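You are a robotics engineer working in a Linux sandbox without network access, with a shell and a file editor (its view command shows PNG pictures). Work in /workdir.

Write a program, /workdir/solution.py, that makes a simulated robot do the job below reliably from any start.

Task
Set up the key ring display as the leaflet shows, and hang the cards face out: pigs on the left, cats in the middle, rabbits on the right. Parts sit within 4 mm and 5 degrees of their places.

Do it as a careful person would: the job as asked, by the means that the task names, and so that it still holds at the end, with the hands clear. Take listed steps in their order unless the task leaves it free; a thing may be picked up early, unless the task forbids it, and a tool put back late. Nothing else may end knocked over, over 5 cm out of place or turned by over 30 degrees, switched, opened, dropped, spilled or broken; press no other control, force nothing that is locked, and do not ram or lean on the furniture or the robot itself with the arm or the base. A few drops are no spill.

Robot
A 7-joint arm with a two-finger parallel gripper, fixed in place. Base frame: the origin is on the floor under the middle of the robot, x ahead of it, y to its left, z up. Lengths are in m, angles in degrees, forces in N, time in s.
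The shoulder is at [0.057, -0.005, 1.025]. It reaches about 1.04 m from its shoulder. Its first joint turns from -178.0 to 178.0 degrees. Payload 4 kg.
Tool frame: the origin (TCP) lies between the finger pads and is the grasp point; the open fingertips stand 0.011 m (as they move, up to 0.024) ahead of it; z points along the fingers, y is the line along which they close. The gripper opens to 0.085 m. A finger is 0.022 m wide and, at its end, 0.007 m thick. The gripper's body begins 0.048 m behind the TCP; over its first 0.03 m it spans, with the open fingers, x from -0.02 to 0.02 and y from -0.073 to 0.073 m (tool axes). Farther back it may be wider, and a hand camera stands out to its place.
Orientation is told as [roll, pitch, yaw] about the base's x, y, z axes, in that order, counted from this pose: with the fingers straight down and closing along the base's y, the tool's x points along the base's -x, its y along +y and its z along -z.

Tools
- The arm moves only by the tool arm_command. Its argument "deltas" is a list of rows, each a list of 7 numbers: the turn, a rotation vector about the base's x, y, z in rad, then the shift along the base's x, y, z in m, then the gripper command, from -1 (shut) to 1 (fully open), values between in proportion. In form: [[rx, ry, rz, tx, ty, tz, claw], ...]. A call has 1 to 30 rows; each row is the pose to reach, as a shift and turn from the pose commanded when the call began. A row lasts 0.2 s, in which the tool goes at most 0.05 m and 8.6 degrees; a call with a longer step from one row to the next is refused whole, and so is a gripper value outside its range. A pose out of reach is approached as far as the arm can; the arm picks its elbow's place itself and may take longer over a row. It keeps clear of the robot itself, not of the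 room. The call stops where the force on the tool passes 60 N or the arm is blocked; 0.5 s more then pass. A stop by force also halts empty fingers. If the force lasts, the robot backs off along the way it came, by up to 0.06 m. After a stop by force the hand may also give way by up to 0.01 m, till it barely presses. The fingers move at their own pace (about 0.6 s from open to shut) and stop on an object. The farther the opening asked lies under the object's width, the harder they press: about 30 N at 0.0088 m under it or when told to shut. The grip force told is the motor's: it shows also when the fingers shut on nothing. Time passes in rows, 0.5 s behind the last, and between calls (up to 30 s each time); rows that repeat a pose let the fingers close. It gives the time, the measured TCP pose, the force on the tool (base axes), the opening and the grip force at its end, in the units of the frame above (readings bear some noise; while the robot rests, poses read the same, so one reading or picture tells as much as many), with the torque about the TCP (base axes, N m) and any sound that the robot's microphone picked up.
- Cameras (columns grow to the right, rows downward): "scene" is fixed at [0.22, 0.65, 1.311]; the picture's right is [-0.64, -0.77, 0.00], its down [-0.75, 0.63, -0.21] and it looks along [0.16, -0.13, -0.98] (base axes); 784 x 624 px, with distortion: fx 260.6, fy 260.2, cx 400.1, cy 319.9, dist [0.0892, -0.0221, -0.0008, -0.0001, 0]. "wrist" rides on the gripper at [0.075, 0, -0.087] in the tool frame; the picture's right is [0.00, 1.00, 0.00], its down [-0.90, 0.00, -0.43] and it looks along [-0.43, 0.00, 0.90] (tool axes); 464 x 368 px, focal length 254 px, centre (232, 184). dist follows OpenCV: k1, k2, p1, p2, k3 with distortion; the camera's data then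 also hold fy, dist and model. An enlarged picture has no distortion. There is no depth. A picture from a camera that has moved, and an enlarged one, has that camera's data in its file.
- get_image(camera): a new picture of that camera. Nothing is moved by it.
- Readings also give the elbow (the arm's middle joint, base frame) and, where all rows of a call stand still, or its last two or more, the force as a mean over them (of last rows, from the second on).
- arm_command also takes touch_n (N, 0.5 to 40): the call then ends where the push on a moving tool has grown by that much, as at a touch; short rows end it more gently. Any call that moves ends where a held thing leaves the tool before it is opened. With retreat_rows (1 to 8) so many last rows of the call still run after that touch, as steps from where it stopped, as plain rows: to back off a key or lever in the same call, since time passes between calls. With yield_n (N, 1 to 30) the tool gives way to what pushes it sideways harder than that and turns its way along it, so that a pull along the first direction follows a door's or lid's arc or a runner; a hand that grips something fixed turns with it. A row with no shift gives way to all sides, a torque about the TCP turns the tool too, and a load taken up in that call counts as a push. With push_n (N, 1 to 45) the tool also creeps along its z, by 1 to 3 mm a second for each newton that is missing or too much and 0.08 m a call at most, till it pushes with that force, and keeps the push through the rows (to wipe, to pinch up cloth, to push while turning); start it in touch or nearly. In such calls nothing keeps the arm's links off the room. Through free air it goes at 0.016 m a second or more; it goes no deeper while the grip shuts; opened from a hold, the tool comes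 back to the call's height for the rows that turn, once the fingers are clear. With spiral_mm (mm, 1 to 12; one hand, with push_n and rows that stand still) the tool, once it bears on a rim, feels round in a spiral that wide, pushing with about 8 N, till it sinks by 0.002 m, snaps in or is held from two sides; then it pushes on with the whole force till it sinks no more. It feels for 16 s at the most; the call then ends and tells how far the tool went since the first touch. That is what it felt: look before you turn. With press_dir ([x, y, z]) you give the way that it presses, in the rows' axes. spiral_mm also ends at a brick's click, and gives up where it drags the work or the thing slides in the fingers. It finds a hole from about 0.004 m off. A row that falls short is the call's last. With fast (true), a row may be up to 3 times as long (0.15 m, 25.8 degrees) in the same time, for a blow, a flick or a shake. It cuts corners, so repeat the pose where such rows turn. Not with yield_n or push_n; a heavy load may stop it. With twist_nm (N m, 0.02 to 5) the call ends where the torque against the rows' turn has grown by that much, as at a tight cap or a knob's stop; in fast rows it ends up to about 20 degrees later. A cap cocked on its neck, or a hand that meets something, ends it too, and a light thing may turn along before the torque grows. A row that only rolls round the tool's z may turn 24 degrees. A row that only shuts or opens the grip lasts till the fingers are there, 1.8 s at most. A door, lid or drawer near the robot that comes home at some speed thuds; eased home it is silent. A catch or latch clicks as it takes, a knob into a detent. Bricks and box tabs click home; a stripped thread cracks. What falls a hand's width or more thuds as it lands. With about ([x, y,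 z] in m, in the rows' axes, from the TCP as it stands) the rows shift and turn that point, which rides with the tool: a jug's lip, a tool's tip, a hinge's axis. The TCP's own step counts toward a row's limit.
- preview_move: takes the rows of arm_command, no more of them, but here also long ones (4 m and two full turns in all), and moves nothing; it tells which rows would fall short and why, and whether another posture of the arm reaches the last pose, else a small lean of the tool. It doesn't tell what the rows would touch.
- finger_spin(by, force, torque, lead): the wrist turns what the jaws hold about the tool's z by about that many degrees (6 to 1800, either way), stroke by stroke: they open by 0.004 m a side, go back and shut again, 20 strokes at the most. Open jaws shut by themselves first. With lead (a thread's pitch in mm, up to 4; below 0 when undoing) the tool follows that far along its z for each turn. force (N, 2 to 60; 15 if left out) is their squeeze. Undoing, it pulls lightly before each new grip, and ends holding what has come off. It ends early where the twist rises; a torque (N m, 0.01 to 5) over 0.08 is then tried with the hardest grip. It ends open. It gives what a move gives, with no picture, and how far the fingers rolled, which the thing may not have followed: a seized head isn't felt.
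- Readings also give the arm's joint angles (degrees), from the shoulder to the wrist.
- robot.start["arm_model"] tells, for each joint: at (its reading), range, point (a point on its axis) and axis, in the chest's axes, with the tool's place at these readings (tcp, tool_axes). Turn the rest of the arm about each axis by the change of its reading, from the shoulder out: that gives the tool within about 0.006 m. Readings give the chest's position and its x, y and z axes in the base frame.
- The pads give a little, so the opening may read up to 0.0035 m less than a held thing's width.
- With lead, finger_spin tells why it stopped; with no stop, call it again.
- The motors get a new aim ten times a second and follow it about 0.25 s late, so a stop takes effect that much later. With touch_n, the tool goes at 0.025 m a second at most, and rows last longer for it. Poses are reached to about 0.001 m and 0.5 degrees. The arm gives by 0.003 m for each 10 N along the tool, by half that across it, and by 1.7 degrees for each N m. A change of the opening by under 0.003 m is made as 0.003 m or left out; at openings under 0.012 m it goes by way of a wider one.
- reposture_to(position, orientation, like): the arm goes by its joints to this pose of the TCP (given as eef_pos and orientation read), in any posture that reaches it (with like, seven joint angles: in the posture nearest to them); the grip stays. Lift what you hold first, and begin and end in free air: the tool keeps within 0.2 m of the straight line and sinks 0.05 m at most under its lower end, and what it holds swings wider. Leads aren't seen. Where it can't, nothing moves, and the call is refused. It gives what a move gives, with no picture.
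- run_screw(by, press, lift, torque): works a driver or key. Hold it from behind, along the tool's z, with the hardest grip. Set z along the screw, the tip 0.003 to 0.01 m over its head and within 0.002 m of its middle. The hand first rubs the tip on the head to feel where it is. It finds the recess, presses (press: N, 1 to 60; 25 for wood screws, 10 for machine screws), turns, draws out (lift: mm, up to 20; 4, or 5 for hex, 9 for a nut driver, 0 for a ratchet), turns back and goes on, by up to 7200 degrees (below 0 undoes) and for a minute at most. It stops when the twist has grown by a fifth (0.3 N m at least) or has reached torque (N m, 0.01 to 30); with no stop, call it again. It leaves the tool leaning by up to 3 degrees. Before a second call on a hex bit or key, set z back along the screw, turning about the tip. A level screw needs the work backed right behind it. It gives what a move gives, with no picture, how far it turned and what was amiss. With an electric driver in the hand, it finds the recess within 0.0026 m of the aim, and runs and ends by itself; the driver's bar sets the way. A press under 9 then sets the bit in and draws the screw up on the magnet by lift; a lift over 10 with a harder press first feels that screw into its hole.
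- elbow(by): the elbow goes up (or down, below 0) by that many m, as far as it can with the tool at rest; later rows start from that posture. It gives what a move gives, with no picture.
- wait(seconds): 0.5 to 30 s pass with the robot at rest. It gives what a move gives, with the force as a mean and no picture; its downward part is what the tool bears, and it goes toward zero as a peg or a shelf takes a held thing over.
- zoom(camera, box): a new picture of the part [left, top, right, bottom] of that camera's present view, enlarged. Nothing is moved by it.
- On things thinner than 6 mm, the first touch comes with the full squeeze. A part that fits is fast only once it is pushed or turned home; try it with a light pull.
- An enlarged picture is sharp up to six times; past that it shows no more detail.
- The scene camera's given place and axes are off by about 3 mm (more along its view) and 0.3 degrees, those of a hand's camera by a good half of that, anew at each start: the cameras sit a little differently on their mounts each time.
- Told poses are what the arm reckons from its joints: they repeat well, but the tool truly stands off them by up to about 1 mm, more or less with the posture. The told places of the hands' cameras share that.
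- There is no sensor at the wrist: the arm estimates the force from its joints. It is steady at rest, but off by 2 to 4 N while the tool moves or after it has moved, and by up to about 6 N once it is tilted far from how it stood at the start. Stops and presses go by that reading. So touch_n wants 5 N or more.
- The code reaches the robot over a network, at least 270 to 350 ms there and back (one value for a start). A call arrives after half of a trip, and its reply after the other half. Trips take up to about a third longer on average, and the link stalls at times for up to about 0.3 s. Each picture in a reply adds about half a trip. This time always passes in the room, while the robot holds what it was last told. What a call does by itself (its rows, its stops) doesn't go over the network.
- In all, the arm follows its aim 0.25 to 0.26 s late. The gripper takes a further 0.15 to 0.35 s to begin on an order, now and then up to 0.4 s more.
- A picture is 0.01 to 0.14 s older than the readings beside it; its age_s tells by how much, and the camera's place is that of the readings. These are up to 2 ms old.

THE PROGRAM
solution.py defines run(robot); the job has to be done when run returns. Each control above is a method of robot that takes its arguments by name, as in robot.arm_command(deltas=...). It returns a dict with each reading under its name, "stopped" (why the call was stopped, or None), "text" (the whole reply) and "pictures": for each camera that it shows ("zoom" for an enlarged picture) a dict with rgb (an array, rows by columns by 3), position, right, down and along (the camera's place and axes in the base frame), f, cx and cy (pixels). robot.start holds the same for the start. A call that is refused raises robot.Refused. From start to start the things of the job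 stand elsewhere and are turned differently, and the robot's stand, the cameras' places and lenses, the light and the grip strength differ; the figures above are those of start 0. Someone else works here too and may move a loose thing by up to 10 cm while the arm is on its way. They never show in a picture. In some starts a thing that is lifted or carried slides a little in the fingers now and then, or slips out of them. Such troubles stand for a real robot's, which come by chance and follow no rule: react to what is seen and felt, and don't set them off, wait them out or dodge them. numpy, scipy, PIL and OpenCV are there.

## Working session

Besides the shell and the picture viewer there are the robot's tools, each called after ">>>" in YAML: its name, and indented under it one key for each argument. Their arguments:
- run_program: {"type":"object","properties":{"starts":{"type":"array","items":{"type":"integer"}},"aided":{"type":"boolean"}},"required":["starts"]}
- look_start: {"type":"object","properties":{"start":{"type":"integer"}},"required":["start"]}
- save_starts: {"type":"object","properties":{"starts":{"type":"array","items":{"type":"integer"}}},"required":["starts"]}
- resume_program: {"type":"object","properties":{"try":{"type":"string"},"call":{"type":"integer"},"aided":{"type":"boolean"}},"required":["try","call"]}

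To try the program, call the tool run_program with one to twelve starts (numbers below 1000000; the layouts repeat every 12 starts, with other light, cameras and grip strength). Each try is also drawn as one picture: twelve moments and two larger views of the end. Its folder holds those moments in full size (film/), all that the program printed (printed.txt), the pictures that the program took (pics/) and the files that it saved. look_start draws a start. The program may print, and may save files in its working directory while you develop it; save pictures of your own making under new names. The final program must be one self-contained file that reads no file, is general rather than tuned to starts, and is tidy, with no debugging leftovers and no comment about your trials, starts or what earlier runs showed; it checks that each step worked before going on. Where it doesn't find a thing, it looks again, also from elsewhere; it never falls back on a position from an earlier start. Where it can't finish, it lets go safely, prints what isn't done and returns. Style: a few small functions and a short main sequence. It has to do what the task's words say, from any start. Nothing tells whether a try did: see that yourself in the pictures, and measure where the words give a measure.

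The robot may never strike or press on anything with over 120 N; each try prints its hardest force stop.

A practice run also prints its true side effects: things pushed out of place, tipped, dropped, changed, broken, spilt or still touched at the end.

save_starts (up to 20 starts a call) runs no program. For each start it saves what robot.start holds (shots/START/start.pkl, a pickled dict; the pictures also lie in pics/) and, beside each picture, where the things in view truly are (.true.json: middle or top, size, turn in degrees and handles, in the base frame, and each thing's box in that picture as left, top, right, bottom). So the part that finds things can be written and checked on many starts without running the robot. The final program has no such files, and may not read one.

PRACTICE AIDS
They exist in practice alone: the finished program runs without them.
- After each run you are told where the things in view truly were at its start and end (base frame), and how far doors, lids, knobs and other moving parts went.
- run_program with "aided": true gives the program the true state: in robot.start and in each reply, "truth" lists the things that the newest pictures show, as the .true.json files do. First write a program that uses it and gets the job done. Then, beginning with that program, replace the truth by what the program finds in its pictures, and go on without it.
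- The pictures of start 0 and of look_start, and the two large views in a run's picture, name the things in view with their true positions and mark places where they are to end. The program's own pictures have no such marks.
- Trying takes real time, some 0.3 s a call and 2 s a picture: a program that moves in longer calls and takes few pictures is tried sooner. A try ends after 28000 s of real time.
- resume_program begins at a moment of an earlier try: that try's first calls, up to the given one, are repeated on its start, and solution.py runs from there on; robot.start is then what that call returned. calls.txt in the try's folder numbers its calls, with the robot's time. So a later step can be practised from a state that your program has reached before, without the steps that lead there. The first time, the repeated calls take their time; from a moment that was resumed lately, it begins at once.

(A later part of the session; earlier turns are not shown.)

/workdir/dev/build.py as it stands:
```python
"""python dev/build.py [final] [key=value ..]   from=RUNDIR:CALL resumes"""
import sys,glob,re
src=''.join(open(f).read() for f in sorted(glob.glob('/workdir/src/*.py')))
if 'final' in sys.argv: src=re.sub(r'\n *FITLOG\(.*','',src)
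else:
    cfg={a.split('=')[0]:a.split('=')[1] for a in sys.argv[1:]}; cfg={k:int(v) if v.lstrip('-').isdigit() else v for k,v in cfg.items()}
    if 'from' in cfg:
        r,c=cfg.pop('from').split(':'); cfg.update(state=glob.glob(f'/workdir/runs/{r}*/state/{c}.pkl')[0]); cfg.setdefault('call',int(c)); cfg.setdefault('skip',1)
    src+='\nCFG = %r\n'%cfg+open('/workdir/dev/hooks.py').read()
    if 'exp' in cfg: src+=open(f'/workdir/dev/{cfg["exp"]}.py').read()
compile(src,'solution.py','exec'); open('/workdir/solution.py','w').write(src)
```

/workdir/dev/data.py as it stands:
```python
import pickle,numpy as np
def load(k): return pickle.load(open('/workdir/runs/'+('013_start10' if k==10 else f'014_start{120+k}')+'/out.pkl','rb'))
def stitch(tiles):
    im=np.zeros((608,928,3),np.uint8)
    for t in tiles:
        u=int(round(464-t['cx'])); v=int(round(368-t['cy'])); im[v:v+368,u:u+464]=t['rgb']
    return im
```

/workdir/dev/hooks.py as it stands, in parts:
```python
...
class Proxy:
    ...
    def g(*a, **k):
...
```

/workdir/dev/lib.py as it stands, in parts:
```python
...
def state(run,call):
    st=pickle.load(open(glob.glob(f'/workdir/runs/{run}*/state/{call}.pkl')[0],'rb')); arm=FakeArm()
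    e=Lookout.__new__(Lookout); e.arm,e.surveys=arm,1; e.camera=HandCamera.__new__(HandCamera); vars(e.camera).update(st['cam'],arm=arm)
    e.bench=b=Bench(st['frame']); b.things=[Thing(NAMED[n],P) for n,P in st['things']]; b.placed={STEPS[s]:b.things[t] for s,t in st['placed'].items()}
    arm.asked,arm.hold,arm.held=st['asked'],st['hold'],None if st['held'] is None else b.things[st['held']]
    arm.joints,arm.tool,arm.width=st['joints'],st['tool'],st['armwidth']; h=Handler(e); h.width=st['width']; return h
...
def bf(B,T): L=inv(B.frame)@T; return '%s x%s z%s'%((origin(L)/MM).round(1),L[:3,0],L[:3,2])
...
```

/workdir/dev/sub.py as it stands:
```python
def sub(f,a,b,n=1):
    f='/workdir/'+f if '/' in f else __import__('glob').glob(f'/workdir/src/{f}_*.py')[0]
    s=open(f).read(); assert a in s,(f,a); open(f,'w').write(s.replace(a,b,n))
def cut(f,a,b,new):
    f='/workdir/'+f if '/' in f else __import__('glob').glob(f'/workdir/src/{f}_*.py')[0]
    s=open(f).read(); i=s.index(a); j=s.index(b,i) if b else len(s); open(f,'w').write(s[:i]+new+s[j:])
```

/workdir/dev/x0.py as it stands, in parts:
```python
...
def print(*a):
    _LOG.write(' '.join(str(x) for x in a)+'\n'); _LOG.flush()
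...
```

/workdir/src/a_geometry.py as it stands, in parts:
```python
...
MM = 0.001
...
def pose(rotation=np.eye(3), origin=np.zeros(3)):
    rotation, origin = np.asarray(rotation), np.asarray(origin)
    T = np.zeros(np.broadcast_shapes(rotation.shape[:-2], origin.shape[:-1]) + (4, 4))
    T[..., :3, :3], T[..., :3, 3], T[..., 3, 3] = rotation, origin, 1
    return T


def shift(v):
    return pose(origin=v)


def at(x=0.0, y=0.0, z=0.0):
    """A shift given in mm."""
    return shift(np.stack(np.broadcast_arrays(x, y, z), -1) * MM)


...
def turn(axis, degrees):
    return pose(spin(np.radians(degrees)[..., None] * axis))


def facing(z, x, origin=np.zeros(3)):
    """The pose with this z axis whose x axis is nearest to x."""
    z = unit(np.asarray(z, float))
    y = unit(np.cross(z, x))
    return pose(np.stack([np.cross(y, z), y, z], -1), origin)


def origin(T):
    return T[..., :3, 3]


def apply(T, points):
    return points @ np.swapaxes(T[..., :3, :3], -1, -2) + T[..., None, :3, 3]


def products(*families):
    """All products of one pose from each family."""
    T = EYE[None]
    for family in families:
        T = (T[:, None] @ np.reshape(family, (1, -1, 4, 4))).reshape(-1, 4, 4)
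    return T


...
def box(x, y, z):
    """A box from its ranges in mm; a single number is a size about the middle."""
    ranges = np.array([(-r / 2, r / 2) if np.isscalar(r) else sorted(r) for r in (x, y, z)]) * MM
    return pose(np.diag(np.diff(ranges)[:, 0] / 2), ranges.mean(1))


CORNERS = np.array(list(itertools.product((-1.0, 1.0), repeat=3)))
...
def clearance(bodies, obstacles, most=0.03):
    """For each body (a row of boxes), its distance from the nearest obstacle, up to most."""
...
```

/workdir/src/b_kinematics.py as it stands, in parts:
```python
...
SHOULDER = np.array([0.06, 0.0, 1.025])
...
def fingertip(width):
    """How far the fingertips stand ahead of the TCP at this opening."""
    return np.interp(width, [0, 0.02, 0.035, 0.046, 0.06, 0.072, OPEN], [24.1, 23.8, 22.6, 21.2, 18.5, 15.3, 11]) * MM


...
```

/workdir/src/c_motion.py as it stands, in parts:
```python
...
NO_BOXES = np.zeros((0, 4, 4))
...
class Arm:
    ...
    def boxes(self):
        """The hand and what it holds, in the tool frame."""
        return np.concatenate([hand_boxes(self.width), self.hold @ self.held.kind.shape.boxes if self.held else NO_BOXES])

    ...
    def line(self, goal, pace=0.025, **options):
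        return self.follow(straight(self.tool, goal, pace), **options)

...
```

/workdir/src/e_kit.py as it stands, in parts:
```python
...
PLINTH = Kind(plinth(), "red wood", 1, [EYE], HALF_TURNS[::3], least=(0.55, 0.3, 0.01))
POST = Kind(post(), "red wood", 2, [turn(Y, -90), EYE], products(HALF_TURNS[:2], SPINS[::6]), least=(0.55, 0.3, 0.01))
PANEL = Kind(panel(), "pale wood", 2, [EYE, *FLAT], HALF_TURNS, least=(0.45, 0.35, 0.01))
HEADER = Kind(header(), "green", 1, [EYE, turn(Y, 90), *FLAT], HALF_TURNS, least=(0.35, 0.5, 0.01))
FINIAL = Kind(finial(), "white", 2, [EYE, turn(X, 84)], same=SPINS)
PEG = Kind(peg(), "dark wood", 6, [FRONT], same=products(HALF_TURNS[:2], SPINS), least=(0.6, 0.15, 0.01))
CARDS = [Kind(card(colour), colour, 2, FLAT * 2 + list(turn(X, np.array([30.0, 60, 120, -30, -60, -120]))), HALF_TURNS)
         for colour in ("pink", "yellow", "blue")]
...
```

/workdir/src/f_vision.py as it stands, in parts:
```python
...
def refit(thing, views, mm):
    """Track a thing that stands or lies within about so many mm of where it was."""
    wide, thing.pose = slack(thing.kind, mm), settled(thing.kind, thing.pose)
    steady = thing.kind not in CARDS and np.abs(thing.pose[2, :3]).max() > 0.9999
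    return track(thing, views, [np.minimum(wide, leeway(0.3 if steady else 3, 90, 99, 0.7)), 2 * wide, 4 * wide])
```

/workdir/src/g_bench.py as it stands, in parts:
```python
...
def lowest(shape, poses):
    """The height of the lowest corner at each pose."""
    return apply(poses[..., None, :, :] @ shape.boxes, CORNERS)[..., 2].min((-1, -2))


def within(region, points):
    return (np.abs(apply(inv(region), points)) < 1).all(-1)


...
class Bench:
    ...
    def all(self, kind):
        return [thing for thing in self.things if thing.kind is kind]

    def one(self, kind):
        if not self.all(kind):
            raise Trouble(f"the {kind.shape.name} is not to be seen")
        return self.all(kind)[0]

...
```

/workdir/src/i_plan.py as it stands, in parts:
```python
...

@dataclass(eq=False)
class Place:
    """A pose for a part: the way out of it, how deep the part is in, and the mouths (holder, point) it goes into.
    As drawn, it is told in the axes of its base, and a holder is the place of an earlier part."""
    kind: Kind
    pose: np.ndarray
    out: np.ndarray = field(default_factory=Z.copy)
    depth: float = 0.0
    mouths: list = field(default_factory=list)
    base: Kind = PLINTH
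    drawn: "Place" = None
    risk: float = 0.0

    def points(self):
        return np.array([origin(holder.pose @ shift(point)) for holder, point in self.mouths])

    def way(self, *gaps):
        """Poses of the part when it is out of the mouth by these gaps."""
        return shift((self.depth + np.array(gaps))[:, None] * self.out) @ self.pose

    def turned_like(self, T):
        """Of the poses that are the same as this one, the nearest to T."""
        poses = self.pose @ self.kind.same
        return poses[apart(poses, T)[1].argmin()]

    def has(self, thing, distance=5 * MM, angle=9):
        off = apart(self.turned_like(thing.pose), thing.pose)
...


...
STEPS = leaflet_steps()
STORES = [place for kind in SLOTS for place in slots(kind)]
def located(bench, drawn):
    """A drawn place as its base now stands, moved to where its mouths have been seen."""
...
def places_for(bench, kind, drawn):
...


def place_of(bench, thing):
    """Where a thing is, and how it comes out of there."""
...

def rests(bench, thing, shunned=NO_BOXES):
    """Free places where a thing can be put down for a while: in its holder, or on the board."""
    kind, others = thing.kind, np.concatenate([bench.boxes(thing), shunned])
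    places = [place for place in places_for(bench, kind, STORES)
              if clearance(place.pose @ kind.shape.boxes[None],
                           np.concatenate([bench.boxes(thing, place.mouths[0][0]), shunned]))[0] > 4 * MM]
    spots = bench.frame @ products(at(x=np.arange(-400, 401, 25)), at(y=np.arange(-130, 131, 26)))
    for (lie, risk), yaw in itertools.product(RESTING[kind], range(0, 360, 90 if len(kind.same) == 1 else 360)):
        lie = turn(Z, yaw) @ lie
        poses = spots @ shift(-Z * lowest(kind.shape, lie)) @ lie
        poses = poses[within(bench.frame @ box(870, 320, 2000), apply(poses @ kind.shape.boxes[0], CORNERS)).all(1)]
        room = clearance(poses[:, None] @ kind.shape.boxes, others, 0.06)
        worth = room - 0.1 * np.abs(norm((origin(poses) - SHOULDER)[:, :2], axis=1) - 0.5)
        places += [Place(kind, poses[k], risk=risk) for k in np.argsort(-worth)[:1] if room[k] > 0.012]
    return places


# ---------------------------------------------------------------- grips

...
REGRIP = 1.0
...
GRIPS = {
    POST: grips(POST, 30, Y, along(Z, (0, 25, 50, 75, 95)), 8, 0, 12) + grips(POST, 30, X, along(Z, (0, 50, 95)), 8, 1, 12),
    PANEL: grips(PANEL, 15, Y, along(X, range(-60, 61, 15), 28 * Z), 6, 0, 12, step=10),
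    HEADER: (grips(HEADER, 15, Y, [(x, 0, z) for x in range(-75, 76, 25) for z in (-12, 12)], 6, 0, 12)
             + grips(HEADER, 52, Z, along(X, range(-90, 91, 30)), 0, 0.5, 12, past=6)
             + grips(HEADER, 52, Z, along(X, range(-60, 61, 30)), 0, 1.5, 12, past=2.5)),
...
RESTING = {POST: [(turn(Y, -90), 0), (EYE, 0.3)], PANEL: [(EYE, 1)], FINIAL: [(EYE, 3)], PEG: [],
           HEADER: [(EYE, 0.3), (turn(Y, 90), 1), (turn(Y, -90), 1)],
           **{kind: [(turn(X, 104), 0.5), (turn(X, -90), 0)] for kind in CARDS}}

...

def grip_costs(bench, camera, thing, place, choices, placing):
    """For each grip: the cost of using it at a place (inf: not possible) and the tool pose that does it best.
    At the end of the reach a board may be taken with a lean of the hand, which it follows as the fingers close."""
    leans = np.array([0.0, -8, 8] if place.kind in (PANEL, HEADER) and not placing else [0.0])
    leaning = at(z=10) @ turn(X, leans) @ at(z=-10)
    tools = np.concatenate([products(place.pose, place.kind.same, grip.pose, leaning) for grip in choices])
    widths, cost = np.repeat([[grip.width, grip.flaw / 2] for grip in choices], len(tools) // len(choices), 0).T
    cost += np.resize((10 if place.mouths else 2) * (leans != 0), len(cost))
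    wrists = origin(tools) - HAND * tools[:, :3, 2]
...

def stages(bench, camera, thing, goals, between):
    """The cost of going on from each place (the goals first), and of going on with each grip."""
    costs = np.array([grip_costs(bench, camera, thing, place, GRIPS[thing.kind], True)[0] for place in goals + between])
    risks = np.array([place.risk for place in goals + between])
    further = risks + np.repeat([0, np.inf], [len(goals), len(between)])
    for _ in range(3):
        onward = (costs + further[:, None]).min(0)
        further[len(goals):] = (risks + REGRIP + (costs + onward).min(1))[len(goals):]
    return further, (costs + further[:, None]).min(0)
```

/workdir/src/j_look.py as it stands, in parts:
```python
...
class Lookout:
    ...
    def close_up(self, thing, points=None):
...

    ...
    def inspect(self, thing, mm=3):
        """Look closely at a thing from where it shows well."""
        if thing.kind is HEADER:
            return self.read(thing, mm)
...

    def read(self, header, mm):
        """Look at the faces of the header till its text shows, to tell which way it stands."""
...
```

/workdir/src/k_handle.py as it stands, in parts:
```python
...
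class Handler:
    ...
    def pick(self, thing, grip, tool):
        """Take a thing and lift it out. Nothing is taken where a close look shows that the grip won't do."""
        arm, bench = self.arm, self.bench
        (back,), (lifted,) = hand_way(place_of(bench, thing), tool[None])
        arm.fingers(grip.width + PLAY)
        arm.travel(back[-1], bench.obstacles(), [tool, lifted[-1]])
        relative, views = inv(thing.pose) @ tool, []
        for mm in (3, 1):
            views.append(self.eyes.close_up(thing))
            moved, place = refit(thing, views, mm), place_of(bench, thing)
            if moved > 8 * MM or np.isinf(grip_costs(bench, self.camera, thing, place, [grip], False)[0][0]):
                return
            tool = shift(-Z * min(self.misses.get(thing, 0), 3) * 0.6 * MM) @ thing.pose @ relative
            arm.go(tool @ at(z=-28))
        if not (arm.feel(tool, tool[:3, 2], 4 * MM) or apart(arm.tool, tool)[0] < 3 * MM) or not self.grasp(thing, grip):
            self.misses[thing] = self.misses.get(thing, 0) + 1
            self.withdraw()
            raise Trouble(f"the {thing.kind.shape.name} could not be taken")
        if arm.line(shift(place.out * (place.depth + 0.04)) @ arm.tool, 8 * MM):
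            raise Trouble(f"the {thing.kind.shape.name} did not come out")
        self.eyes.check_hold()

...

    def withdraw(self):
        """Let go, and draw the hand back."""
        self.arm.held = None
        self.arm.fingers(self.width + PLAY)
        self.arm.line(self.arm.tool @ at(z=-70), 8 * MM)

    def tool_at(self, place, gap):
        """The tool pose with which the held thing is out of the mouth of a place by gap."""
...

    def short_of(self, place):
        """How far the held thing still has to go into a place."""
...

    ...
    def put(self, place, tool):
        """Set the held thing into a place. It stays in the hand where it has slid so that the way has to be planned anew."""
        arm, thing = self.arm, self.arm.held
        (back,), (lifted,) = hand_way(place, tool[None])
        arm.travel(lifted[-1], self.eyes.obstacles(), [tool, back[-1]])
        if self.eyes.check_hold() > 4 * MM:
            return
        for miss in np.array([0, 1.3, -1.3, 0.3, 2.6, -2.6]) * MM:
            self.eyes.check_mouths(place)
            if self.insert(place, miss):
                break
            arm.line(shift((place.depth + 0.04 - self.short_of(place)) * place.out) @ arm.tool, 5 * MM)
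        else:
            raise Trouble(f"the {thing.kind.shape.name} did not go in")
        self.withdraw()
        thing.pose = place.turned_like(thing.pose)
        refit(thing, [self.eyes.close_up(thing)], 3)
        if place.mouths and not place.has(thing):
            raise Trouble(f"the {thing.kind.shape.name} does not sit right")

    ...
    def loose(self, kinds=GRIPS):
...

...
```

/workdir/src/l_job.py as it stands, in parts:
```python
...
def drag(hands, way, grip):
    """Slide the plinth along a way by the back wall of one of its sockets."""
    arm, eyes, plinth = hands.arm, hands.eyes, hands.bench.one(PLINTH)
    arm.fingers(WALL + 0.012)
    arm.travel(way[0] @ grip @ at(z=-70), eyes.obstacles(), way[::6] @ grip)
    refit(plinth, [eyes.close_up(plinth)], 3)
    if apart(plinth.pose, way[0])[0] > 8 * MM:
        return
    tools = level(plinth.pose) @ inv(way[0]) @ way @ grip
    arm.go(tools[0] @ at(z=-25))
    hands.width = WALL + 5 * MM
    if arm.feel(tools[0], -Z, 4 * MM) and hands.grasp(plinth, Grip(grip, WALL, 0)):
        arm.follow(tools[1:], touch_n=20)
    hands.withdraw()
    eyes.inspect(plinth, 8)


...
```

View /workdir/tmp/a.png

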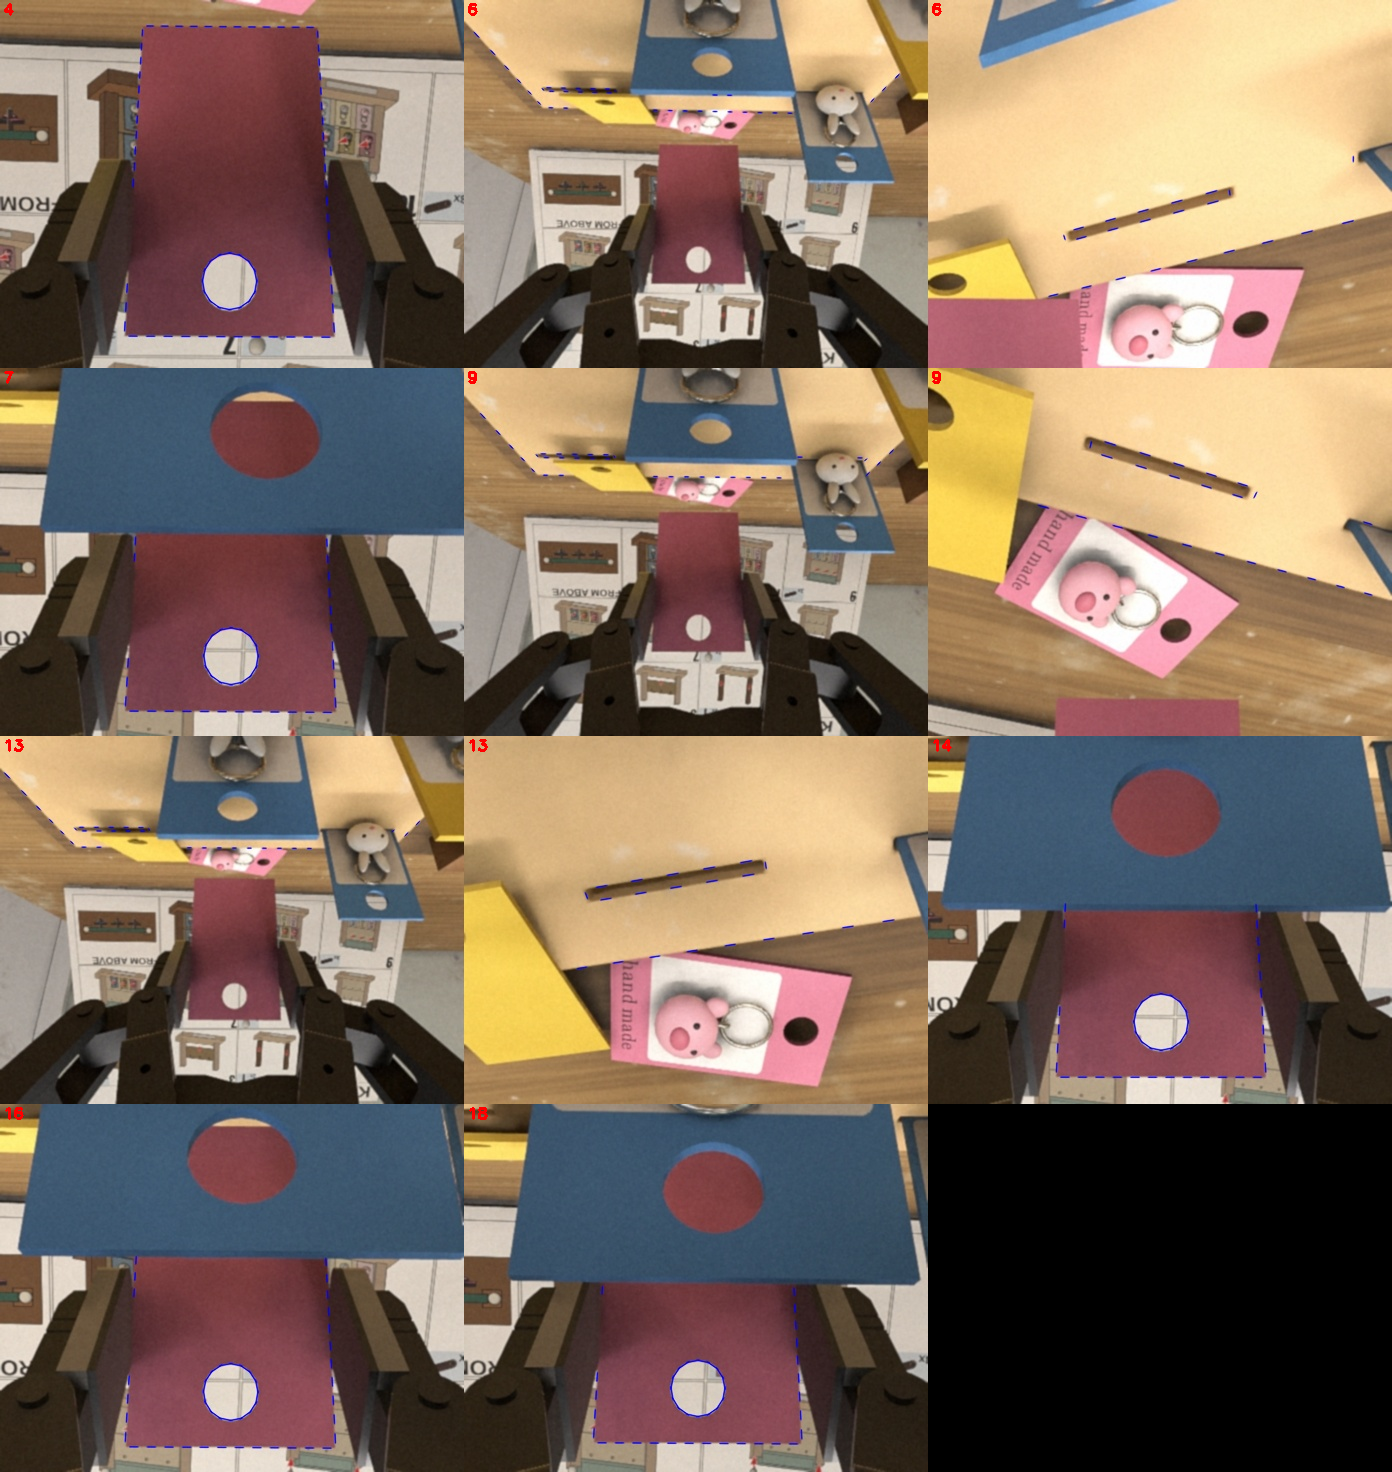

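```bash
cd /workdir; export OMP_NUM_THREADS=1 OPENBLAS_NUM_THREADS=1; cat > tmp/e.py <<'E'
exec(open('/workdir/dev/sub.py').read())
cut('i','def rests(bench','# ---------------------------------------------------------------- grips','''def landing(kind, T):
    """Where a thing that is let go on the board comes to lie: a card that leans back sinks onto its back."""
    if kind not in CARDS or not -0.9 < T[2, 1] < -0.2:
        return T
    foot = at(z=-38 * np.sign(T[2, 2]))
    return facing(np.cross(Z, T[:3, 0]), T[:3, 0], origin(T @ foot)) @ inv(foot)


def rests(bench, thing, shunned=NO_BOXES):
    """Free places where a thing can be put down for a while: in its holder, or on the board."""
    kind, others = thing.kind, np.concatenate([bench.boxes(thing), shunned])
    places = [place for place in places_for(bench, kind, STORES * (kind not in CARDS))
              if clearance(place.pose @ kind.shape.boxes[None],
                           np.concatenate([bench.boxes(thing, place.mouths[0][0]), shunned]))[0] > 4 * MM]
    spots = bench.frame @ products(at(x=np.arange(-400, 401, 25)), at(y=np.arange(-130, 131, 26)))
    for (lie, risk), yaw in itertools.product(RESTING[kind], range(0, 360, 90 if len(kind.same) == 1 else 360)):
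        lie = shift(-Z * lowest(kind.shape, lie)) @ turn(Z, yaw) @ lie
        bodies = (spots @ landing(kind, lie))[:, None] @ kind.shape.boxes
        on_board = within(bench.frame @ box(870, 320, 2000), apply(bodies[:, 0], CORNERS)).all(1)
        room = clearance(bodies, others, 0.06) * on_board
        worth = room - 0.1 * np.abs(norm((origin(spots) - SHOULDER)[:, :2], axis=1) - 0.5) + (room > 0.012)
        places += [Place(kind, spots[k] @ lie, risk=risk) for k in [worth.argmax()] if room[k] > 0.012]
    return places


''')
sub('i','''[(turn(X, 104), 0.5), (turn(X, -90), 0)] for kind in CARDS}}''','''list(zip(turn(X, np.array([104, -90, -25, -155])), (0.5, 0, 0.3, 0.5))) for kind in CARDS}}''')
cut('i','def stages(',None,'''def stages(bench, camera, thing, goals, between):
    """The cost of going on from each place (the goals first), and of going on with each grip."""
    def costs_at(place):
        return grip_costs(bench, camera, thing, place, GRIPS[thing.kind], True)[0]

    arriving = np.array([costs_at(place) for place in goals + between])
    leaving = np.array([costs if (T := landing(thing.kind, place.pose)) is place.pose else costs_at(Place(thing.kind, T))
                        for place, costs in zip(goals + between, arriving)])
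    risks = np.array([place.risk for place in goals + between])
    further = risks + np.repeat([0, np.inf], [len(goals), len(between)])
    for _ in range(3):
        onward = (arriving + further[:, None]).min(0)
        further[len(goals):] = (risks + REGRIP + (leaving + onward).min(1))[len(goals):]
    return further, (arriving + further[:, None]).min(0)

''')
sub('k','''        thing.pose = place.turned_like(thing.pose)
        refit(thing, [self.eyes.close_up(thing)], 3)
        if place.mouths and not place.has(thing):
''','''        thing.pose = landing(thing.kind, place.turned_like(thing.pose))
        if not place.mouths:
            self.eyes.inspect(thing, 6)
            return
        refit(thing, [self.eyes.close_up(thing)], 3)
        if not place.has(thing):
''')
E
python tmp/e.py; python -V; cat > tmp/t.py <<'E'
exec(open('/workdir/dev/lib.py').read())
h=state('030',434); arm=h.arm; b=h.bench
print(landing(CARDS[0],at(z=35)@turn(X,-25)), landing(CARDS[0],at(z=35)@turn(X,-155)))
for st in STEPS[11:14]:
  for th in h.loose([st.kind]):
    t=time.time(); goals=[located(b,st)]; R=rests(b,th)
    fur,on=stages(b,h.camera,th,goals,R)
    c,tools=grip_costs(b,h.camera,th,place_of(b,th),GRIPS[th.kind],False)
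    k=(c+on).argmin(); g=GRIPS[th.kind][k]
    print(th.kind.shape.name,bf(b,th.pose),'cost %.2f+%.2f'%(c[k],on[k]),g.width,origin(g.pose@shift(Z*fingertip(g.width)))/MM,g.pose[:3,2],'%.1fs'%(time.time()-t))
print(fur)
E
python tmp/t.py
```

```text
Python 3.13.15
[[ 1.    0.    0.    0.  ]
 [ 0.    0.    1.    0.02]
 [ 0.   -1.    0.    0.  ]
 [ 0.    0.    0.    1.  ]] [[ 1.    0.    0.    0.  ]
 [ 0.    0.    1.   -0.02]
 [ 0.   -1.    0.    0.  ]
 [ 0.    0.    0.    1.  ]]
pink card [291.9 166.1   2.7] x[0.31 0.95 0.02] z[-0.95  0.31 -0.01] cost inf+inf 0.046 [  0.    1.4 -22. ] [0. 1. 0.] 2.0s
pink card [ -97.6 -103.7   10.8] x[-0.  1.  0.] z[ 0.97  0.   -0.25] cost 0.07+7.70 0.046 [ 0.   -5.15 -5.  ] [ 0.   -0.97  0.26] 1.8s
yellow card [214.   37.5  43.4] x[1.   0.01 0.01] z[-0.01 -0.11  0.99] cost 0.56+0.70 0.046 [ 0.   -2.63 22.  ] [ 0.    0.26 -0.97] 2.0s
yellow card [355.1 132.   21.3] x[1.   0.01 0.02] z[ 0.   -0.93  0.37] cost 0.54+3.50 0.046 [  0.     5.03 -22.  ] [ 0.   -0.5  -0.87] 2.0s
blue card [213.9 107.5  43.6] x[ 1.    0.01 -0.  ] z[ 0.   -0.09  1.  ] cost 0.65+0.54 0.046 [ 0.    0.22 22.  ] [ 0.    0.71 -0.71] 2.0s
blue card [294.1  38.2  43.6] x[1.   0.01 0.  ] z[-0.  -0.1  1. ] cost 0.55+0.70 0.046 [ 0.   -2.63 22.  ] [ 0.    0.26 -0.97] 2.0s
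[0.   7.09 5.45 7.15 5.98 4.2  2.85 3.52 3.15 4.06 3.19 3.85 3.49 6.   3.39 4.08 3.69]
```

```bash
cd /workdir; export OMP_NUM_THREADS=1 OPENBLAS_NUM_THREADS=1; cat > tmp/t.py <<'E'
exec(open('/workdir/dev/lib.py').read())
h=state('030',434); arm=h.arm; b=h.bench
st=STEPS[11]; th=h.loose([st.kind])[1]
goals=[located(b,st)]; R=rests(b,th); G=GRIPS[th.kind]
def gs(g): return '%.0f %s z%s x%s'%(g.width/MM,(origin(g.pose@shift(Z*fingertip(g.width)))/MM).round(),g.pose[:3,2].round(1),g.pose[:3,0].round(1))
c,_=grip_costs(b,h.camera,th,place_of(b,th),G,False)
import collections
def angs(c): 
    d={}
    for k in np.flatnonzero(np.isfinite(c)):
        if G[k].width==0.046:
            z=G[k].pose[:3,2]; key=(int(round(np.degrees(np.arctan2(-z[2],-z[1])))), int(np.sign(G[k].pose[0,1])))
            d[key]=min(d.get(key,99),round(float(c[k]),1))
    return dict(sorted(d.items()))
print('pick',angs(c))
for p in goals+R[8:]:
    a,_=grip_costs(b,h.camera,th,p,G,True); print(bf(b,p.pose),angs(a), (a+c).min())
E
python tmp/t.py
```

```text
pick {(-30, -1): 0.2, (-30, 1): 0.1, (-15, -1): 0.2, (-15, 1): 0.1, (0, -1): 0.3, (0, 1): 0.2, (15, -1): 0.3, (15, 1): 0.4, (30, -1): 0.4, (30, 1): 0.4, (45, 1): 0.3, (60, 1): 1.0}
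[-66.5  73.2  76.6] x[ 1.   -0.01  0.  ] z[-0.   -0.07  1.  ] {(105, -1): 0.7, (120, -1): 1.3, (120, 1): 0.9} inf
[-100.  -104.    34.9] x[1. 0. 0.] z[-0.    0.42  0.91] {(90, -1): 0.2, (90, 1): 0.1, (105, -1): 0.2, (105, 1): 0.1, (120, -1): 0.2, (120, 1): 0.1} inf
[-100.  -104.    34.9] x[0. 1. 0.] z[-0.42  0.    0.91] {(-180, -1): 0.4, (-180, 1): 0.3, (-165, 1): 0.3, (105, -1): 0.2, (105, 1): 0.1, (120, -1): 0.2, (120, 1): 0.1, (135, -1): 0.2, (135, 1): 0.2, (150, -1): 0.3, (150, 1): 0.4, (165, -1): 0.3, (165, 1): 0.3} inf
[-75.  -78.   34.9] x[-1.  0.  0.] z[-0.   -0.42  0.91] {(105, -1): 0.1, (105, 1): 0.2, (120, -1): 0.1, (120, 1): 0.2, (135, -1): 0.1, (135, 1): 0.2} inf
[-100.  -104.    34.9] x[-0. -1.  0.] z[ 0.42 -0.    0.91] {(45, -1): 0.3, (45, 1): 0.8, (60, -1): 0.3, (60, 1): 0.3, (75, -1): 0.4, (75, 1): 0.3, (90, -1): 0.3, (90, 1): 0.3, (105, -1): 0.2, (105, 1): 0.2, (120, -1): 0.1, (120, 1): 0.2, (135, -1): 0.1, (135, 1): 0.2} inf
[-75.  -78.   34.9] x[ 1. -0.  0.] z[-0.    0.42 -0.91] {(-135, -1): 0.2, (-135, 1): 0.1, (-120, -1): 0.2, (-120, 1): 0.1, (-105, -1): 0.2, (-105, 1): 0.1} inf
[-100.  -104.    34.9] x[0. 1. 0.] z[-0.42  0.   -0.91] {(-135, -1): 0.2, (-135, 1): 0.1, (-120, -1): 0.2, (-120, 1): 0.1, (-105, -1): 0.2, (-105, 1): 0.1, (-90, -1): 0.3, (-90, 1): 0.3, (-75, -1): 0.3, (-75, 1): 0.4, (-60, -1): 0.3, (-60, 1): 0.3, (-45, 1): 0.3} inf
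[-100.  -104.    34.9] x[-1.  0.  0.] z[-0.   -0.42 -0.91] {(-120, -1): 0.1, (-120, 1): 0.2, (-105, -1): 0.1, (-105, 1): 0.2, (-90, -1): 0.1, (-90, 1): 0.2} inf
[-100.  -104.    34.9] x[-0. -1.  0.] z[ 0.42 -0.   -0.91] {(-180, -1): 0.3, (-180, 1): 0.4, (-165, -1): 0.3, (-165, 1): 0.3, (-150, -1): 0.4, (-150, 1): 0.3, (-135, -1): 0.2, (-135, 1): 0.2, (-120, -1): 0.1, (-120, 1): 0.2, (-105, -1): 0.1, (-105, 1): 0.2, (165, -1): 0.5} inf
```

```bash
cd /workdir; export OMP_NUM_THREADS=1 OPENBLAS_NUM_THREADS=1; cat > tmp/t.py <<'E'
exec(open('/workdir/dev/lib.py').read())
h=state('030',434); arm=h.arm; b=h.bench
def angs(c,G): 
    d={}
    for k in np.flatnonzero(np.isfinite(c)):
        if G[k].width==0.046:
            z=G[k].pose[:3,2]; key=(int(round(np.degrees(np.arctan2(-z[2],-z[1])))), int(np.sign(G[k].pose[0,1])))
            d[key]=min(d.get(key,99),round(float(c[k]),1))
    return dict(sorted(d.items()))
print(norm((origin(b.one(PLINTH).pose)-SHOULDER)[:2]))
for BK,LF in ((70,.04),(40,.025),(30,.02)):
  def hand_way(place, tools):
    back = tools[:, None] @ at(z=np.array([0, -12, -25, -BK]))
    return back, place.way(0.01, LF) @ inv(place.pose) @ tools[:, None]
  for s in (11,12,13,17,18,19):
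    st=STEPS[s]; th=h.loose([st.kind])[0]; G=GRIPS[th.kind]
    a,_=grip_costs(b,h.camera,th,located(b,st),G,True); print(BK,s,angs(a,G))
E
python tmp/t.py
```

```text
0.6051693532388025
70 11 {(105, -1): 0.7, (120, -1): 1.3, (120, 1): 0.9}
70 12 {(105, -1): 0.7, (120, -1): 1.3, (120, 1): 1.1, (135, -1): 1.2, (135, 1): 0.3}
70 13 {(105, -1): 0.7, (120, -1): 1.4, (120, 1): 1.2, (135, -1): 1.5, (135, 1): 0.5, (150, -1): 1.2, (150, 1): 0.8, (165, 1): 1.5}
70 17 {(90, -1): 0.7, (90, 1): 0.6, (105, -1): 0.4, (105, 1): 0.3, (120, -1): 0.4, (120, 1): 0.4}
70 18 {(90, -1): 0.2, (90, 1): 0.1, (105, -1): 0.2, (105, 1): 0.1, (120, -1): 0.3, (120, 1): 0.3, (135, -1): 0.4, (135, 1): 0.3}
70 19 {(90, -1): 0.9, (90, 1): 0.6, (105, -1): 0.4, (105, 1): 0.3, (120, -1): 0.4, (120, 1): 0.4, (135, -1): 0.6, (135, 1): 0.5, (150, -1): 1.0, (150, 1): 0.8}
40 11 {(105, -1): 0.7, (120, -1): 1.3, (120, 1): 0.9, (135, -1): 1.1, (135, 1): 0.3}
40 12 {(105, -1): 0.7, (120, -1): 1.3, (120, 1): 1.1, (135, -1): 1.2, (135, 1): 0.3, (150, -1): 0.5, (150, 1): 0.3}
40 13 {(105, -1): 0.7, (120, -1): 1.4, (120, 1): 1.1, (135, -1): 1.4, (135, 1): 0.4, (150, -1): 1.0, (150, 1): 0.6, (165, 1): 0.7}
40 17 {(90, -1): 0.7, (90, 1): 0.6, (105, -1): 0.4, (105, 1): 0.3, (120, -1): 0.4, (120, 1): 0.4, (135, -1): 0.5, (135, 1): 0.5}
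40 18 {(90, -1): 0.2, (90, 1): 0.1, (105, -1): 0.2, (105, 1): 0.1, (120, -1): 0.3, (120, 1): 0.3, (135, -1): 0.4, (135, 1): 0.3, (150, -1): 0.5, (150, 1): 0.3}
40 19 {(90, -1): 0.9, (90, 1): 0.6, (105, -1): 0.4, (105, 1): 0.3, (120, -1): 0.4, (120, 1): 0.4, (135, -1): 0.5, (135, 1): 0.4, (150, -1): 0.9, (150, 1): 0.7, (165, -1): 1.1, (165, 1): 0.8}
30 11 {(105, -1): 0.7, (120, -1): 1.3, (120, 1): 0.9, (135, -1): 1.1, (135, 1): 0.3}
30 12 {(105, -1): 0.7, (120, -1): 1.3, (120, 1): 1.1, (135, -1): 1.2, (135, 1): 0.3, (150, -1): 0.5, (150, 1): 0.3, (165, -1): 0.5, (165, 1): 0.3}
30 13 {(105, -1): 0.7, (120, -1): 1.4, (120, 1): 1.1, (135, -1): 1.4, (135, 1): 0.4, (150, -1): 1.0, (150, 1): 0.6, (165, -1): 0.9, (165, 1): 0.6}
30 17 {(90, -1): 0.7, (90, 1): 0.6, (105, -1): 0.4, (105, 1): 0.3, (120, -1): 0.4, (120, 1): 0.4, (135, -1): 0.5, (135, 1): 0.5}
30 18 {(-180, -1): 0.5, (-180, 1): 0.3, (90, -1): 0.2, (90, 1): 0.1, (105, -1): 0.2, (105, 1): 0.1, (120, -1): 0.3, (120, 1): 0.3, (135, -1): 0.4, (135, 1): 0.3, (150, -1): 0.5, (150, 1): 0.3, (165, -1): 0.6, (165, 1): 0.4}
30 19 {(90, -1): 0.9, (90, 1): 0.6, (105, -1): 0.4, (105, 1): 0.3, (120, -1): 0.4, (120, 1): 0.4, (135, -1): 0.5, (135, 1): 0.4, (150, -1): 0.9, (150, 1): 0.7, (165, -1): 1.0, (165, 1): 0.8}
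```

```bash
cd /workdir; export OMP_NUM_THREADS=1 OPENBLAS_NUM_THREADS=1; cat > tmp/e.py <<'E'
exec(open('/workdir/dev/sub.py').read())
sub('i','[104, -90, -25, -155]','[104, -90, -18, -162]')
cut('i','@dataclass\nclass Handling','def grip_costs','''@dataclass
class Handling:
    """How many mm under its width a thing is gripped and past its seat it is pressed, by how many degrees it may sit
    askew between the pads, and by how many mm the empty hand draws back and the thing is lifted out."""
    squeeze: float = 9
    press: float = 3
    wobble: float = 0.3
    back: float = 70
    lift: float = 40


HANDLING = {PLINTH: Handling(), POST: Handling(), PANEL: Handling(), HEADER: Handling(), FINIAL: Handling(6, 2.5, 3),
            PEG: Handling(9, 3, 1), **{kind: Handling(5, 0.3, 3, 45, 26) for kind in CARDS}}


def hand_way(place, tools):
    """For tool poses at a place: those with the empty hand drawn back, and those with the part lifted out."""
    handling = HANDLING[place.kind]
    back = tools[:, None] @ at(z=-handling.back * np.array([0, 0.2, 0.5, 1]))
    return back, place.way(0.01, handling.lift * MM) @ inv(place.pose) @ tools[:, None]


''')
sub('k','''            self.withdraw()
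            raise''','''            self.withdraw(thing.kind)
            raise''')
sub('k','(place.depth + 0.04)) @ arm.tool, 8','(place.depth + HANDLING[thing.kind].lift * MM)) @ arm.tool, 8')
sub('k','def withdraw(self):','def withdraw(self, kind):')
sub('k','at(z=-70), 8 * MM)','at(z=-HANDLING[kind].back), 8 * MM)')
sub('k','''            arm.line(shift((place.depth + 0.04 - self.short_of(place)) * place.out) @ arm.tool, 5 * MM)''','''            arm.line(self.tool_at(place, HANDLING[thing.kind].lift * MM), 5 * MM)''')
sub('k','''        self.withdraw()
        thing.pose = landing''','''        self.withdraw(thing.kind)
        thing.pose = landing''')
sub('l','hands.withdraw()','hands.withdraw(PLINTH)')
E
python tmp/e.py; cat > tmp/t.py <<'E'
exec(open('/workdir/dev/lib.py').read())
h=state('030',434); arm=h.arm; b=h.bench
for st in STEPS[11:12]+STEPS[17:18]:
  for th in h.loose([st.kind]):
    t=time.time(); goals=[located(b,st)]; R=rests(b,th)
    fur,on=stages(b,h.camera,th,goals,R)
    c,tools=grip_costs(b,h.camera,th,place_of(b,th),GRIPS[th.kind],False)
    k=(c+on).argmin(); g=GRIPS[th.kind][k]
    print(th.kind.shape.name,bf(b,th.pose),'cost %.2f+%.2f'%(c[k],on[k]),g.width,origin(g.pose@shift(Z*fingertip(g.width)))/MM,g.pose[:3,2],'%.1fs'%(time.time()-t))
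print(fur)
E
python tmp/t.py
```

```text
pink card [291.9 166.1   2.7] x[0.31 0.95 0.02] z[-0.95  0.31 -0.01] cost 1.78+3.51 0.046 [ 0.   -1.45 20.  ] [ 0.    0.97 -0.26] 2.0s
pink card [ -97.6 -103.7   10.8] x[-0.  1.  0.] z[ 0.97  0.   -0.25] cost 0.62+3.87 0.046 [0.   3.28 6.  ] [ 0.   -0.71 -0.71] 1.9s
pink card [291.9 166.1   2.7] x[0.31 0.95 0.02] z[-0.95  0.31 -0.01] cost 1.78+3.55 0.046 [ 0.   -1.45 20.  ] [ 0.    0.97 -0.26] 2.1s
pink card [ -97.6 -103.7   10.8] x[-0.  1.  0.] z[ 0.97  0.   -0.25] cost 0.62+3.80 0.046 [0.   3.28 6.  ] [ 0.   -0.71 -0.71] 1.9s
[0.   7.2  5.56 7.29 7.29 5.06 5.42 5.33 2.72 5.39 5.76 5.67 3.08 5.59 5.96 5.87 3.26]
```

```bash
cd /workdir; python dev/build.py from=030:434 call=433 troubles=0 last=13
```

```text
(no output)
```

>>> resume_program:
  try: "030_start5"
  call: 433
  aided: true

```text
start 5: the program ran to its end; ended at 1036 s after 115 calls; force stops 0; side effects: none; picture: runs/032_start5/film.png
truly, at the start (base frame, m): display plinth middle [0.286, 0.607, 0.764], turned -52.0 degrees; grooved post middle [-0.094, 0.618, 0.764], turned 43.0 degrees; grooved post middle [-0.048, 0.665, 0.764], turned 43.0 degrees; peg panel middle [0.081, 0.804, 0.797], turned -44.0 degrees; dark wooden peg middle [0.308, 0.316, 0.78], turned -44.0 degrees; pig key ring card middle [0.528, 0.421, 0.756], turned 28.0 degrees; dark wooden peg middle [0.348, 0.278, 0.78], turned -44.0 degrees; cat key ring card middle [0.549, 0.351, 0.761], turned -44.0 degrees; dark wooden peg middle [0.387, 0.24, 0.78], turned -44.0 degrees; rabbit key ring card middle [0.427, 0.428, 0.792], turned -44.0 degrees; peg panel middle [0.043, 0.765, 0.797], turned -44.0 degrees; dark wooden peg middle [0.27, 0.277,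 0.78], turned -44.0 degrees; pig key ring card middle [0.596, 0.229, 0.744], turned 73.0 degrees; dark wooden peg middle [0.31, 0.239, 0.78], turned -44.0 degrees; cat key ring card middle [0.378, 0.378, 0.792], turned -44.0 degrees; dark wooden peg middle [0.35, 0.201, 0.78], turned -44.0 degrees
truly, at the end (base frame, m): display plinth middle [0.263, 0.567, 0.764], turned -45.0 degrees; grooved post middle [0.35, 0.499, 0.866], turned 135.0 degrees; grooved post middle [0.194, 0.654, 0.866], turned -44.0 degrees; peg panel middle [0.271, 0.577, 0.905], turned -45.0 degrees; dark wooden peg middle [0.308, 0.316, 0.78], turned -44.0 degrees; pig key ring card middle [0.528, 0.421, 0.756], turned 28.0 degrees; dark wooden peg middle [0.301, 0.519, 0.85], turned -42.0 degrees; cat key ring card middle [0.549, 0.351, 0.761], turned -44.0 degrees; dark wooden peg middle [0.387, 0.24, 0.78], turned -44.0 degrees; rabbit key ring card middle [0.293, 0.511, 0.822], turned -45.0 degrees; peg panel middle [0.271, 0.577, 0.821], turned -45.0 degrees; dark wooden peg middle [0.271, 0.277, 0.78], turned -44.0 degrees; pig key ring card middle [0.204, 0.597, 0.821], turned -44.0 degrees; dark wooden peg middle [0.257, 0.562, 0.85], turned -44.0 degrees; cat key ring card middle [0.248, 0.554, 0.822], turned -44.0 degrees; dark wooden peg middle [0.213, 0.606, 0.85], turned -45.0 degrees
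halt last step
calls 548 real 130 troubles 0
```

```bash
cd /workdir; cat runs/032_start5/log.txt | cut -c1-170
```

```text
433 0s carry_out step11 pink card
433 4s pick pink card[-98 -104 11] x[0 1 0] z[1 0 -0.2] grip46@[0 3 6] z[0 -0.7 -0.7] x[0 0.7 -0.7] 
439 11s fit#1 pink card [0.91 1] [0.2 -1.5 -0.5] [0.4 -1.1 -1.6] ERR [0.4 -1.2 -1.4]
441 13s fit#2 pink card [0.94 1] [0.1 0.1 0] [-0.2 0.2 -0.2] ERR [0.1 -1.2 -1.7]
444 15s grasp -> True w46.1 g16
446 16s fit#3 pink card [0.96 1] [0.2 0.1 0.9] [0.5 0 -0.3] ERR [0.1 -1.4 -2.3]
446 18s put rest pink card[-100 -104 36] x[0 -1 0] z[0.3 0 1] 
451 30s fit#4 pink card [0.91 1] [0 0 0.1] [0.9 -0.4 1.4] ERR [-1.5 -0.6 -0.7]
453 32s fit#5 pink card [0.91 1] [-0.1 0.1 -0.1] [0.3 0.4 -0.5] ERR [-1.8 -0.6 -1.1]
455 33s insert 0.0 -> True left -0.3 
457 35s inspect pink card[-74 -104 0] x[0 -1 0] z[1 0 0] 
460 39s fit#6 pink card [0.95 1] [-0.5 0.6 -0.5] [2.7 -2.6 0.9] ERR [-0.6 0 0.1]
460 39s pick pink card[-70 -104 1] x[0 -1 0] z[1 0 0] grip46@[0 -6 6] z[0 0.7 -0.7] x[0 0.7 0.7] 
464 42s fit#7 pink card [0.91 1] [0.2 -0.4 0.2] [0 -0.3 -0.9] ERR [-0.4 -0.2 -0.8]
466 43s fit#8 pink card [0.89 0.99] [0 0 0] [0 0.1 0] ERR [-0.5 -0.1 -0.8]
469 47s grasp -> True w46.1 g16
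471 48s fit#9 pink card [0.89 1] [0 0.4 -0.3] [0 -0.6 1.6] ERR [0.3 -0.4 -1.6]
471 49s put step11 pink card[-66 73 77] x[1 0 0] z[0 -0.1 1] 
474 56s fit#10 pink card [0.9 1] [0 0 0] [-1 0.4 -0.2] ERR [-2.7 -0.4 -1]
478 60s fit#11 peg [0.56 0.74] [3.5 -3.6 0.4] [0.8 0.8 -0.8] ERR [-2.8 -1.1 -0.1]
478 60s fit#12 peg [0.59 0.72] [-7 0.4 -4.1] [-2.3 -2.1 -0.2] ERR [-2.8 -5.9 -0.1]
478 60s fit#13 peg [0.54 0.74] [27.5 1.7 15.2] [-1.8 -4 -9.5] ERR [-3 -8.4 -7]
480 61s fit#14 pink card [0.87 1] [-0.1 0 0] [-0.2 0.5 0.8] ERR [-3.2 -0.4 -0.5]
484 65s insert 0.0 -> True left -0.2 
487 68s fit#15 pink card [0.92 1] [-1.2 1.5 0.7] [-1.3 -0.7 -0.8] ERR [-2.2 -0.8 0]
487 68s carry_out step12 yellow card
487 68s pick yellow card[214 38 43] x[1 0 0] z[0 -0.1 1] grip46@[0 -8 20] z[0 0.5 -0.9] x[0 0.9 0.5] 
492 72s fit#16 yellow card [0.71 0.98] [3.9 -5.8 -0.4] [0.5 4 0.2] ERR [-2.1 3.3 -1.3]
492 72s fit#17 yellow card [0.71 0.99] [5.1 -4.8 -0.2] [2.5 2.4 3.2] ERR [0.1 2.9 0.1]
492 73s fit#18 yellow card [0.73 0.98] [0.1 0.7 6.8] [4.7 4.9 17] ERR [-1.3 0 11.9]
492 73s pick yellow card[212 41 44] x[1 0 0] z[0 -0.2 1] grip46@[0 -9 20] z[0 0.3 -1] x[0 -1 -0.3] 
496 77s fit#19 yellow card [0.9 1] [-4.6 7.2 0.5] [0.1 -3.2 -0.4] ERR [0.3 0.9 -0.8]
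498 78s fit#20 yellow card [0.87 1] [0 0 0] [-0.2 -0.1 0.1] ERR [0.2 0.7 -0.6]
501 81s grasp -> True w46.1 g16
503 84s fit#21 yellow card [0.85 1] [-0.2 -1.6 -0.4] [-0.8 -0.6 1] ERR [0.1 0.8 -1.6]
503 84s put step12 yellow card[-4 75 77] x[1 0 0] z[0 -0.1 1] 
506 88s fit#22 yellow card [0.89 0.93] [-0.1 -0.7 0.2] [0.1 0.3 -1.2] ERR [-0.4 0.4 -0.7]
510 92s fit#23 peg [0.79 0.69] [1.5 -1.8 -0.7] [0.6 -1.1 -0.4] ERR [-0.7 -0.9 -0.4]
512 93s fit#24 yellow card [0.85 0.97] [0 -0.2 -0.1] [0.1 -0.7 0.4] ERR [-0.6 -0.1 -0.7]
516 97s insert 0.0 -> True left -0.5 
519 99s fit#25 yellow card [0.87 0.93] [-1.2 0.7 0.5] [-1.3 -2 -2] ERR [-1 -1.5 0.4]
519 99s carry_out step13 blue card
519 100s pick blue card[214 107 44] x[1 0 0] z[0 -0.1 1] grip46@[0 -3 20] z[0 0.7 -0.7] x[0 0.7 0.7] 
524 105s fit#26 blue card [0.92 0.87] [0.3 -0.5 0] [-1.5 2 -0.3] ERR [-2.3 0.3 -0.8]
526 106s fit#27 blue card [0.91 1] [-0.2 0.2 0] [-0.1 -0.1 -0.3] ERR [-2.4 0.2 -1]
529 109s grasp -> True w46.1 g16
531 111s fit#28 blue card [0.93 0.86] [-0.2 0.3 0.3] [0.1 -0.3 1] ERR [-1.6 0.3 -0.9]
531 111s put step13 blue card[57 73 76] x[1 0 0] z[0 -0.1 1] 
535 117s fit#29 blue card [0.92 0.95] [0.1 0 0.1] [0.4 0.7 0.4] ERR [-3 0 -0.8]
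539 122s fit#30 peg [0.8 0.9] [2.2 -1.8 0.3] [1.3 -0.2 -0.9] ERR [-2.5 -0.4 -1.3]
541 123s fit#31 blue card [0.91 0.95] [0 0 -0.1] [-0.5 -0.9 -0.5] ERR [-2.4 -0.5 -0.8]
545 127s insert 0.0 -> True left -0.4 
548 130s fit#32 blue card [0.92 0.9] [-0.6 1.3 -0.5] [-1.2 -0.4 -0.5] ERR [-2.9 -0.5 -0.4]
548 130s END t 1035.5
```

```bash
cd /workdir; python dev/build.py from=032:548 troubles=0
```

```text
(no output)
```

>>> resume_program:
  try: "032_start5"
  call: 548
  aided: true

```text
start 5: the program ran to its end; ended at 1101 s after 34 calls; force stops 0; side effects: none; picture: runs/033_start5/film.png
truly, at the start (base frame, m): display plinth middle [0.286, 0.607, 0.764], turned -52.0 degrees; grooved post middle [-0.094, 0.618, 0.764], turned 43.0 degrees; grooved post middle [-0.048, 0.665, 0.764], turned 43.0 degrees; peg panel middle [0.081, 0.804, 0.797], turned -44.0 degrees; dark wooden peg middle [0.308, 0.316, 0.78], turned -44.0 degrees; pig key ring card middle [0.528, 0.421, 0.756], turned 28.0 degrees; dark wooden peg middle [0.348, 0.278, 0.78], turned -44.0 degrees; cat key ring card middle [0.549, 0.351, 0.761], turned -44.0 degrees; dark wooden peg middle [0.387, 0.24, 0.78], turned -44.0 degrees; rabbit key ring card middle [0.427, 0.428, 0.792], turned -44.0 degrees; peg panel middle [0.043, 0.765, 0.797], turned -44.0 degrees; dark wooden peg middle [0.27, 0.277, 0.78], turned -44.0 degrees; pig key ring card middle [0.596, 0.229, 0.744], turned 73.0 degrees; dark wooden peg middle [0.31, 0.239, 0.78], turned -44.0 degrees; cat key ring card middle [0.378, 0.378, 0.792], turned -44.0 degrees; dark wooden peg middle [0.35, 0.201, 0.78], turned -44.0 degrees
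truly, at the end (base frame, m): display plinth middle [0.263, 0.567, 0.764], turned -45.0 degrees; grooved post middle [0.349, 0.499, 0.866], turned 135.0 degrees; grooved post middle [0.194, 0.654, 0.866], turned -45.0 degrees; peg panel middle [0.271, 0.577, 0.905], turned -45.0 degrees; dark wooden peg middle [0.308, 0.316, 0.78], turned -44.0 degrees; pig key ring card middle [0.528, 0.421, 0.756], turned 28.0 degrees; dark wooden peg middle [0.3, 0.519, 0.85], turned -43.0 degrees; cat key ring card middle [0.549, 0.351, 0.761], turned -44.0 degrees; dark wooden peg middle [0.213, 0.606, 0.935], turned -46.0 degrees; rabbit key ring card middle [0.292, 0.511, 0.821], turned -46.0 degrees; peg panel middle [0.271, 0.577, 0.821], turned -45.0 degrees; dark wooden peg middle [0.271, 0.277, 0.78], turned -44.0 degrees; pig key ring card middle [0.204, 0.597, 0.821], turned -44.0 degrees; dark wooden peg middle [0.256, 0.562, 0.85], turned -44.0 degrees; cat key ring card middle [0.249, 0.554, 0.821], turned -43.0 degrees; dark wooden peg middle [0.212, 0.606, 0.85], turned -45.0 degrees
Trouble: the peg does not sit right
halt troubles
calls 582 real 47 troubles 1
```

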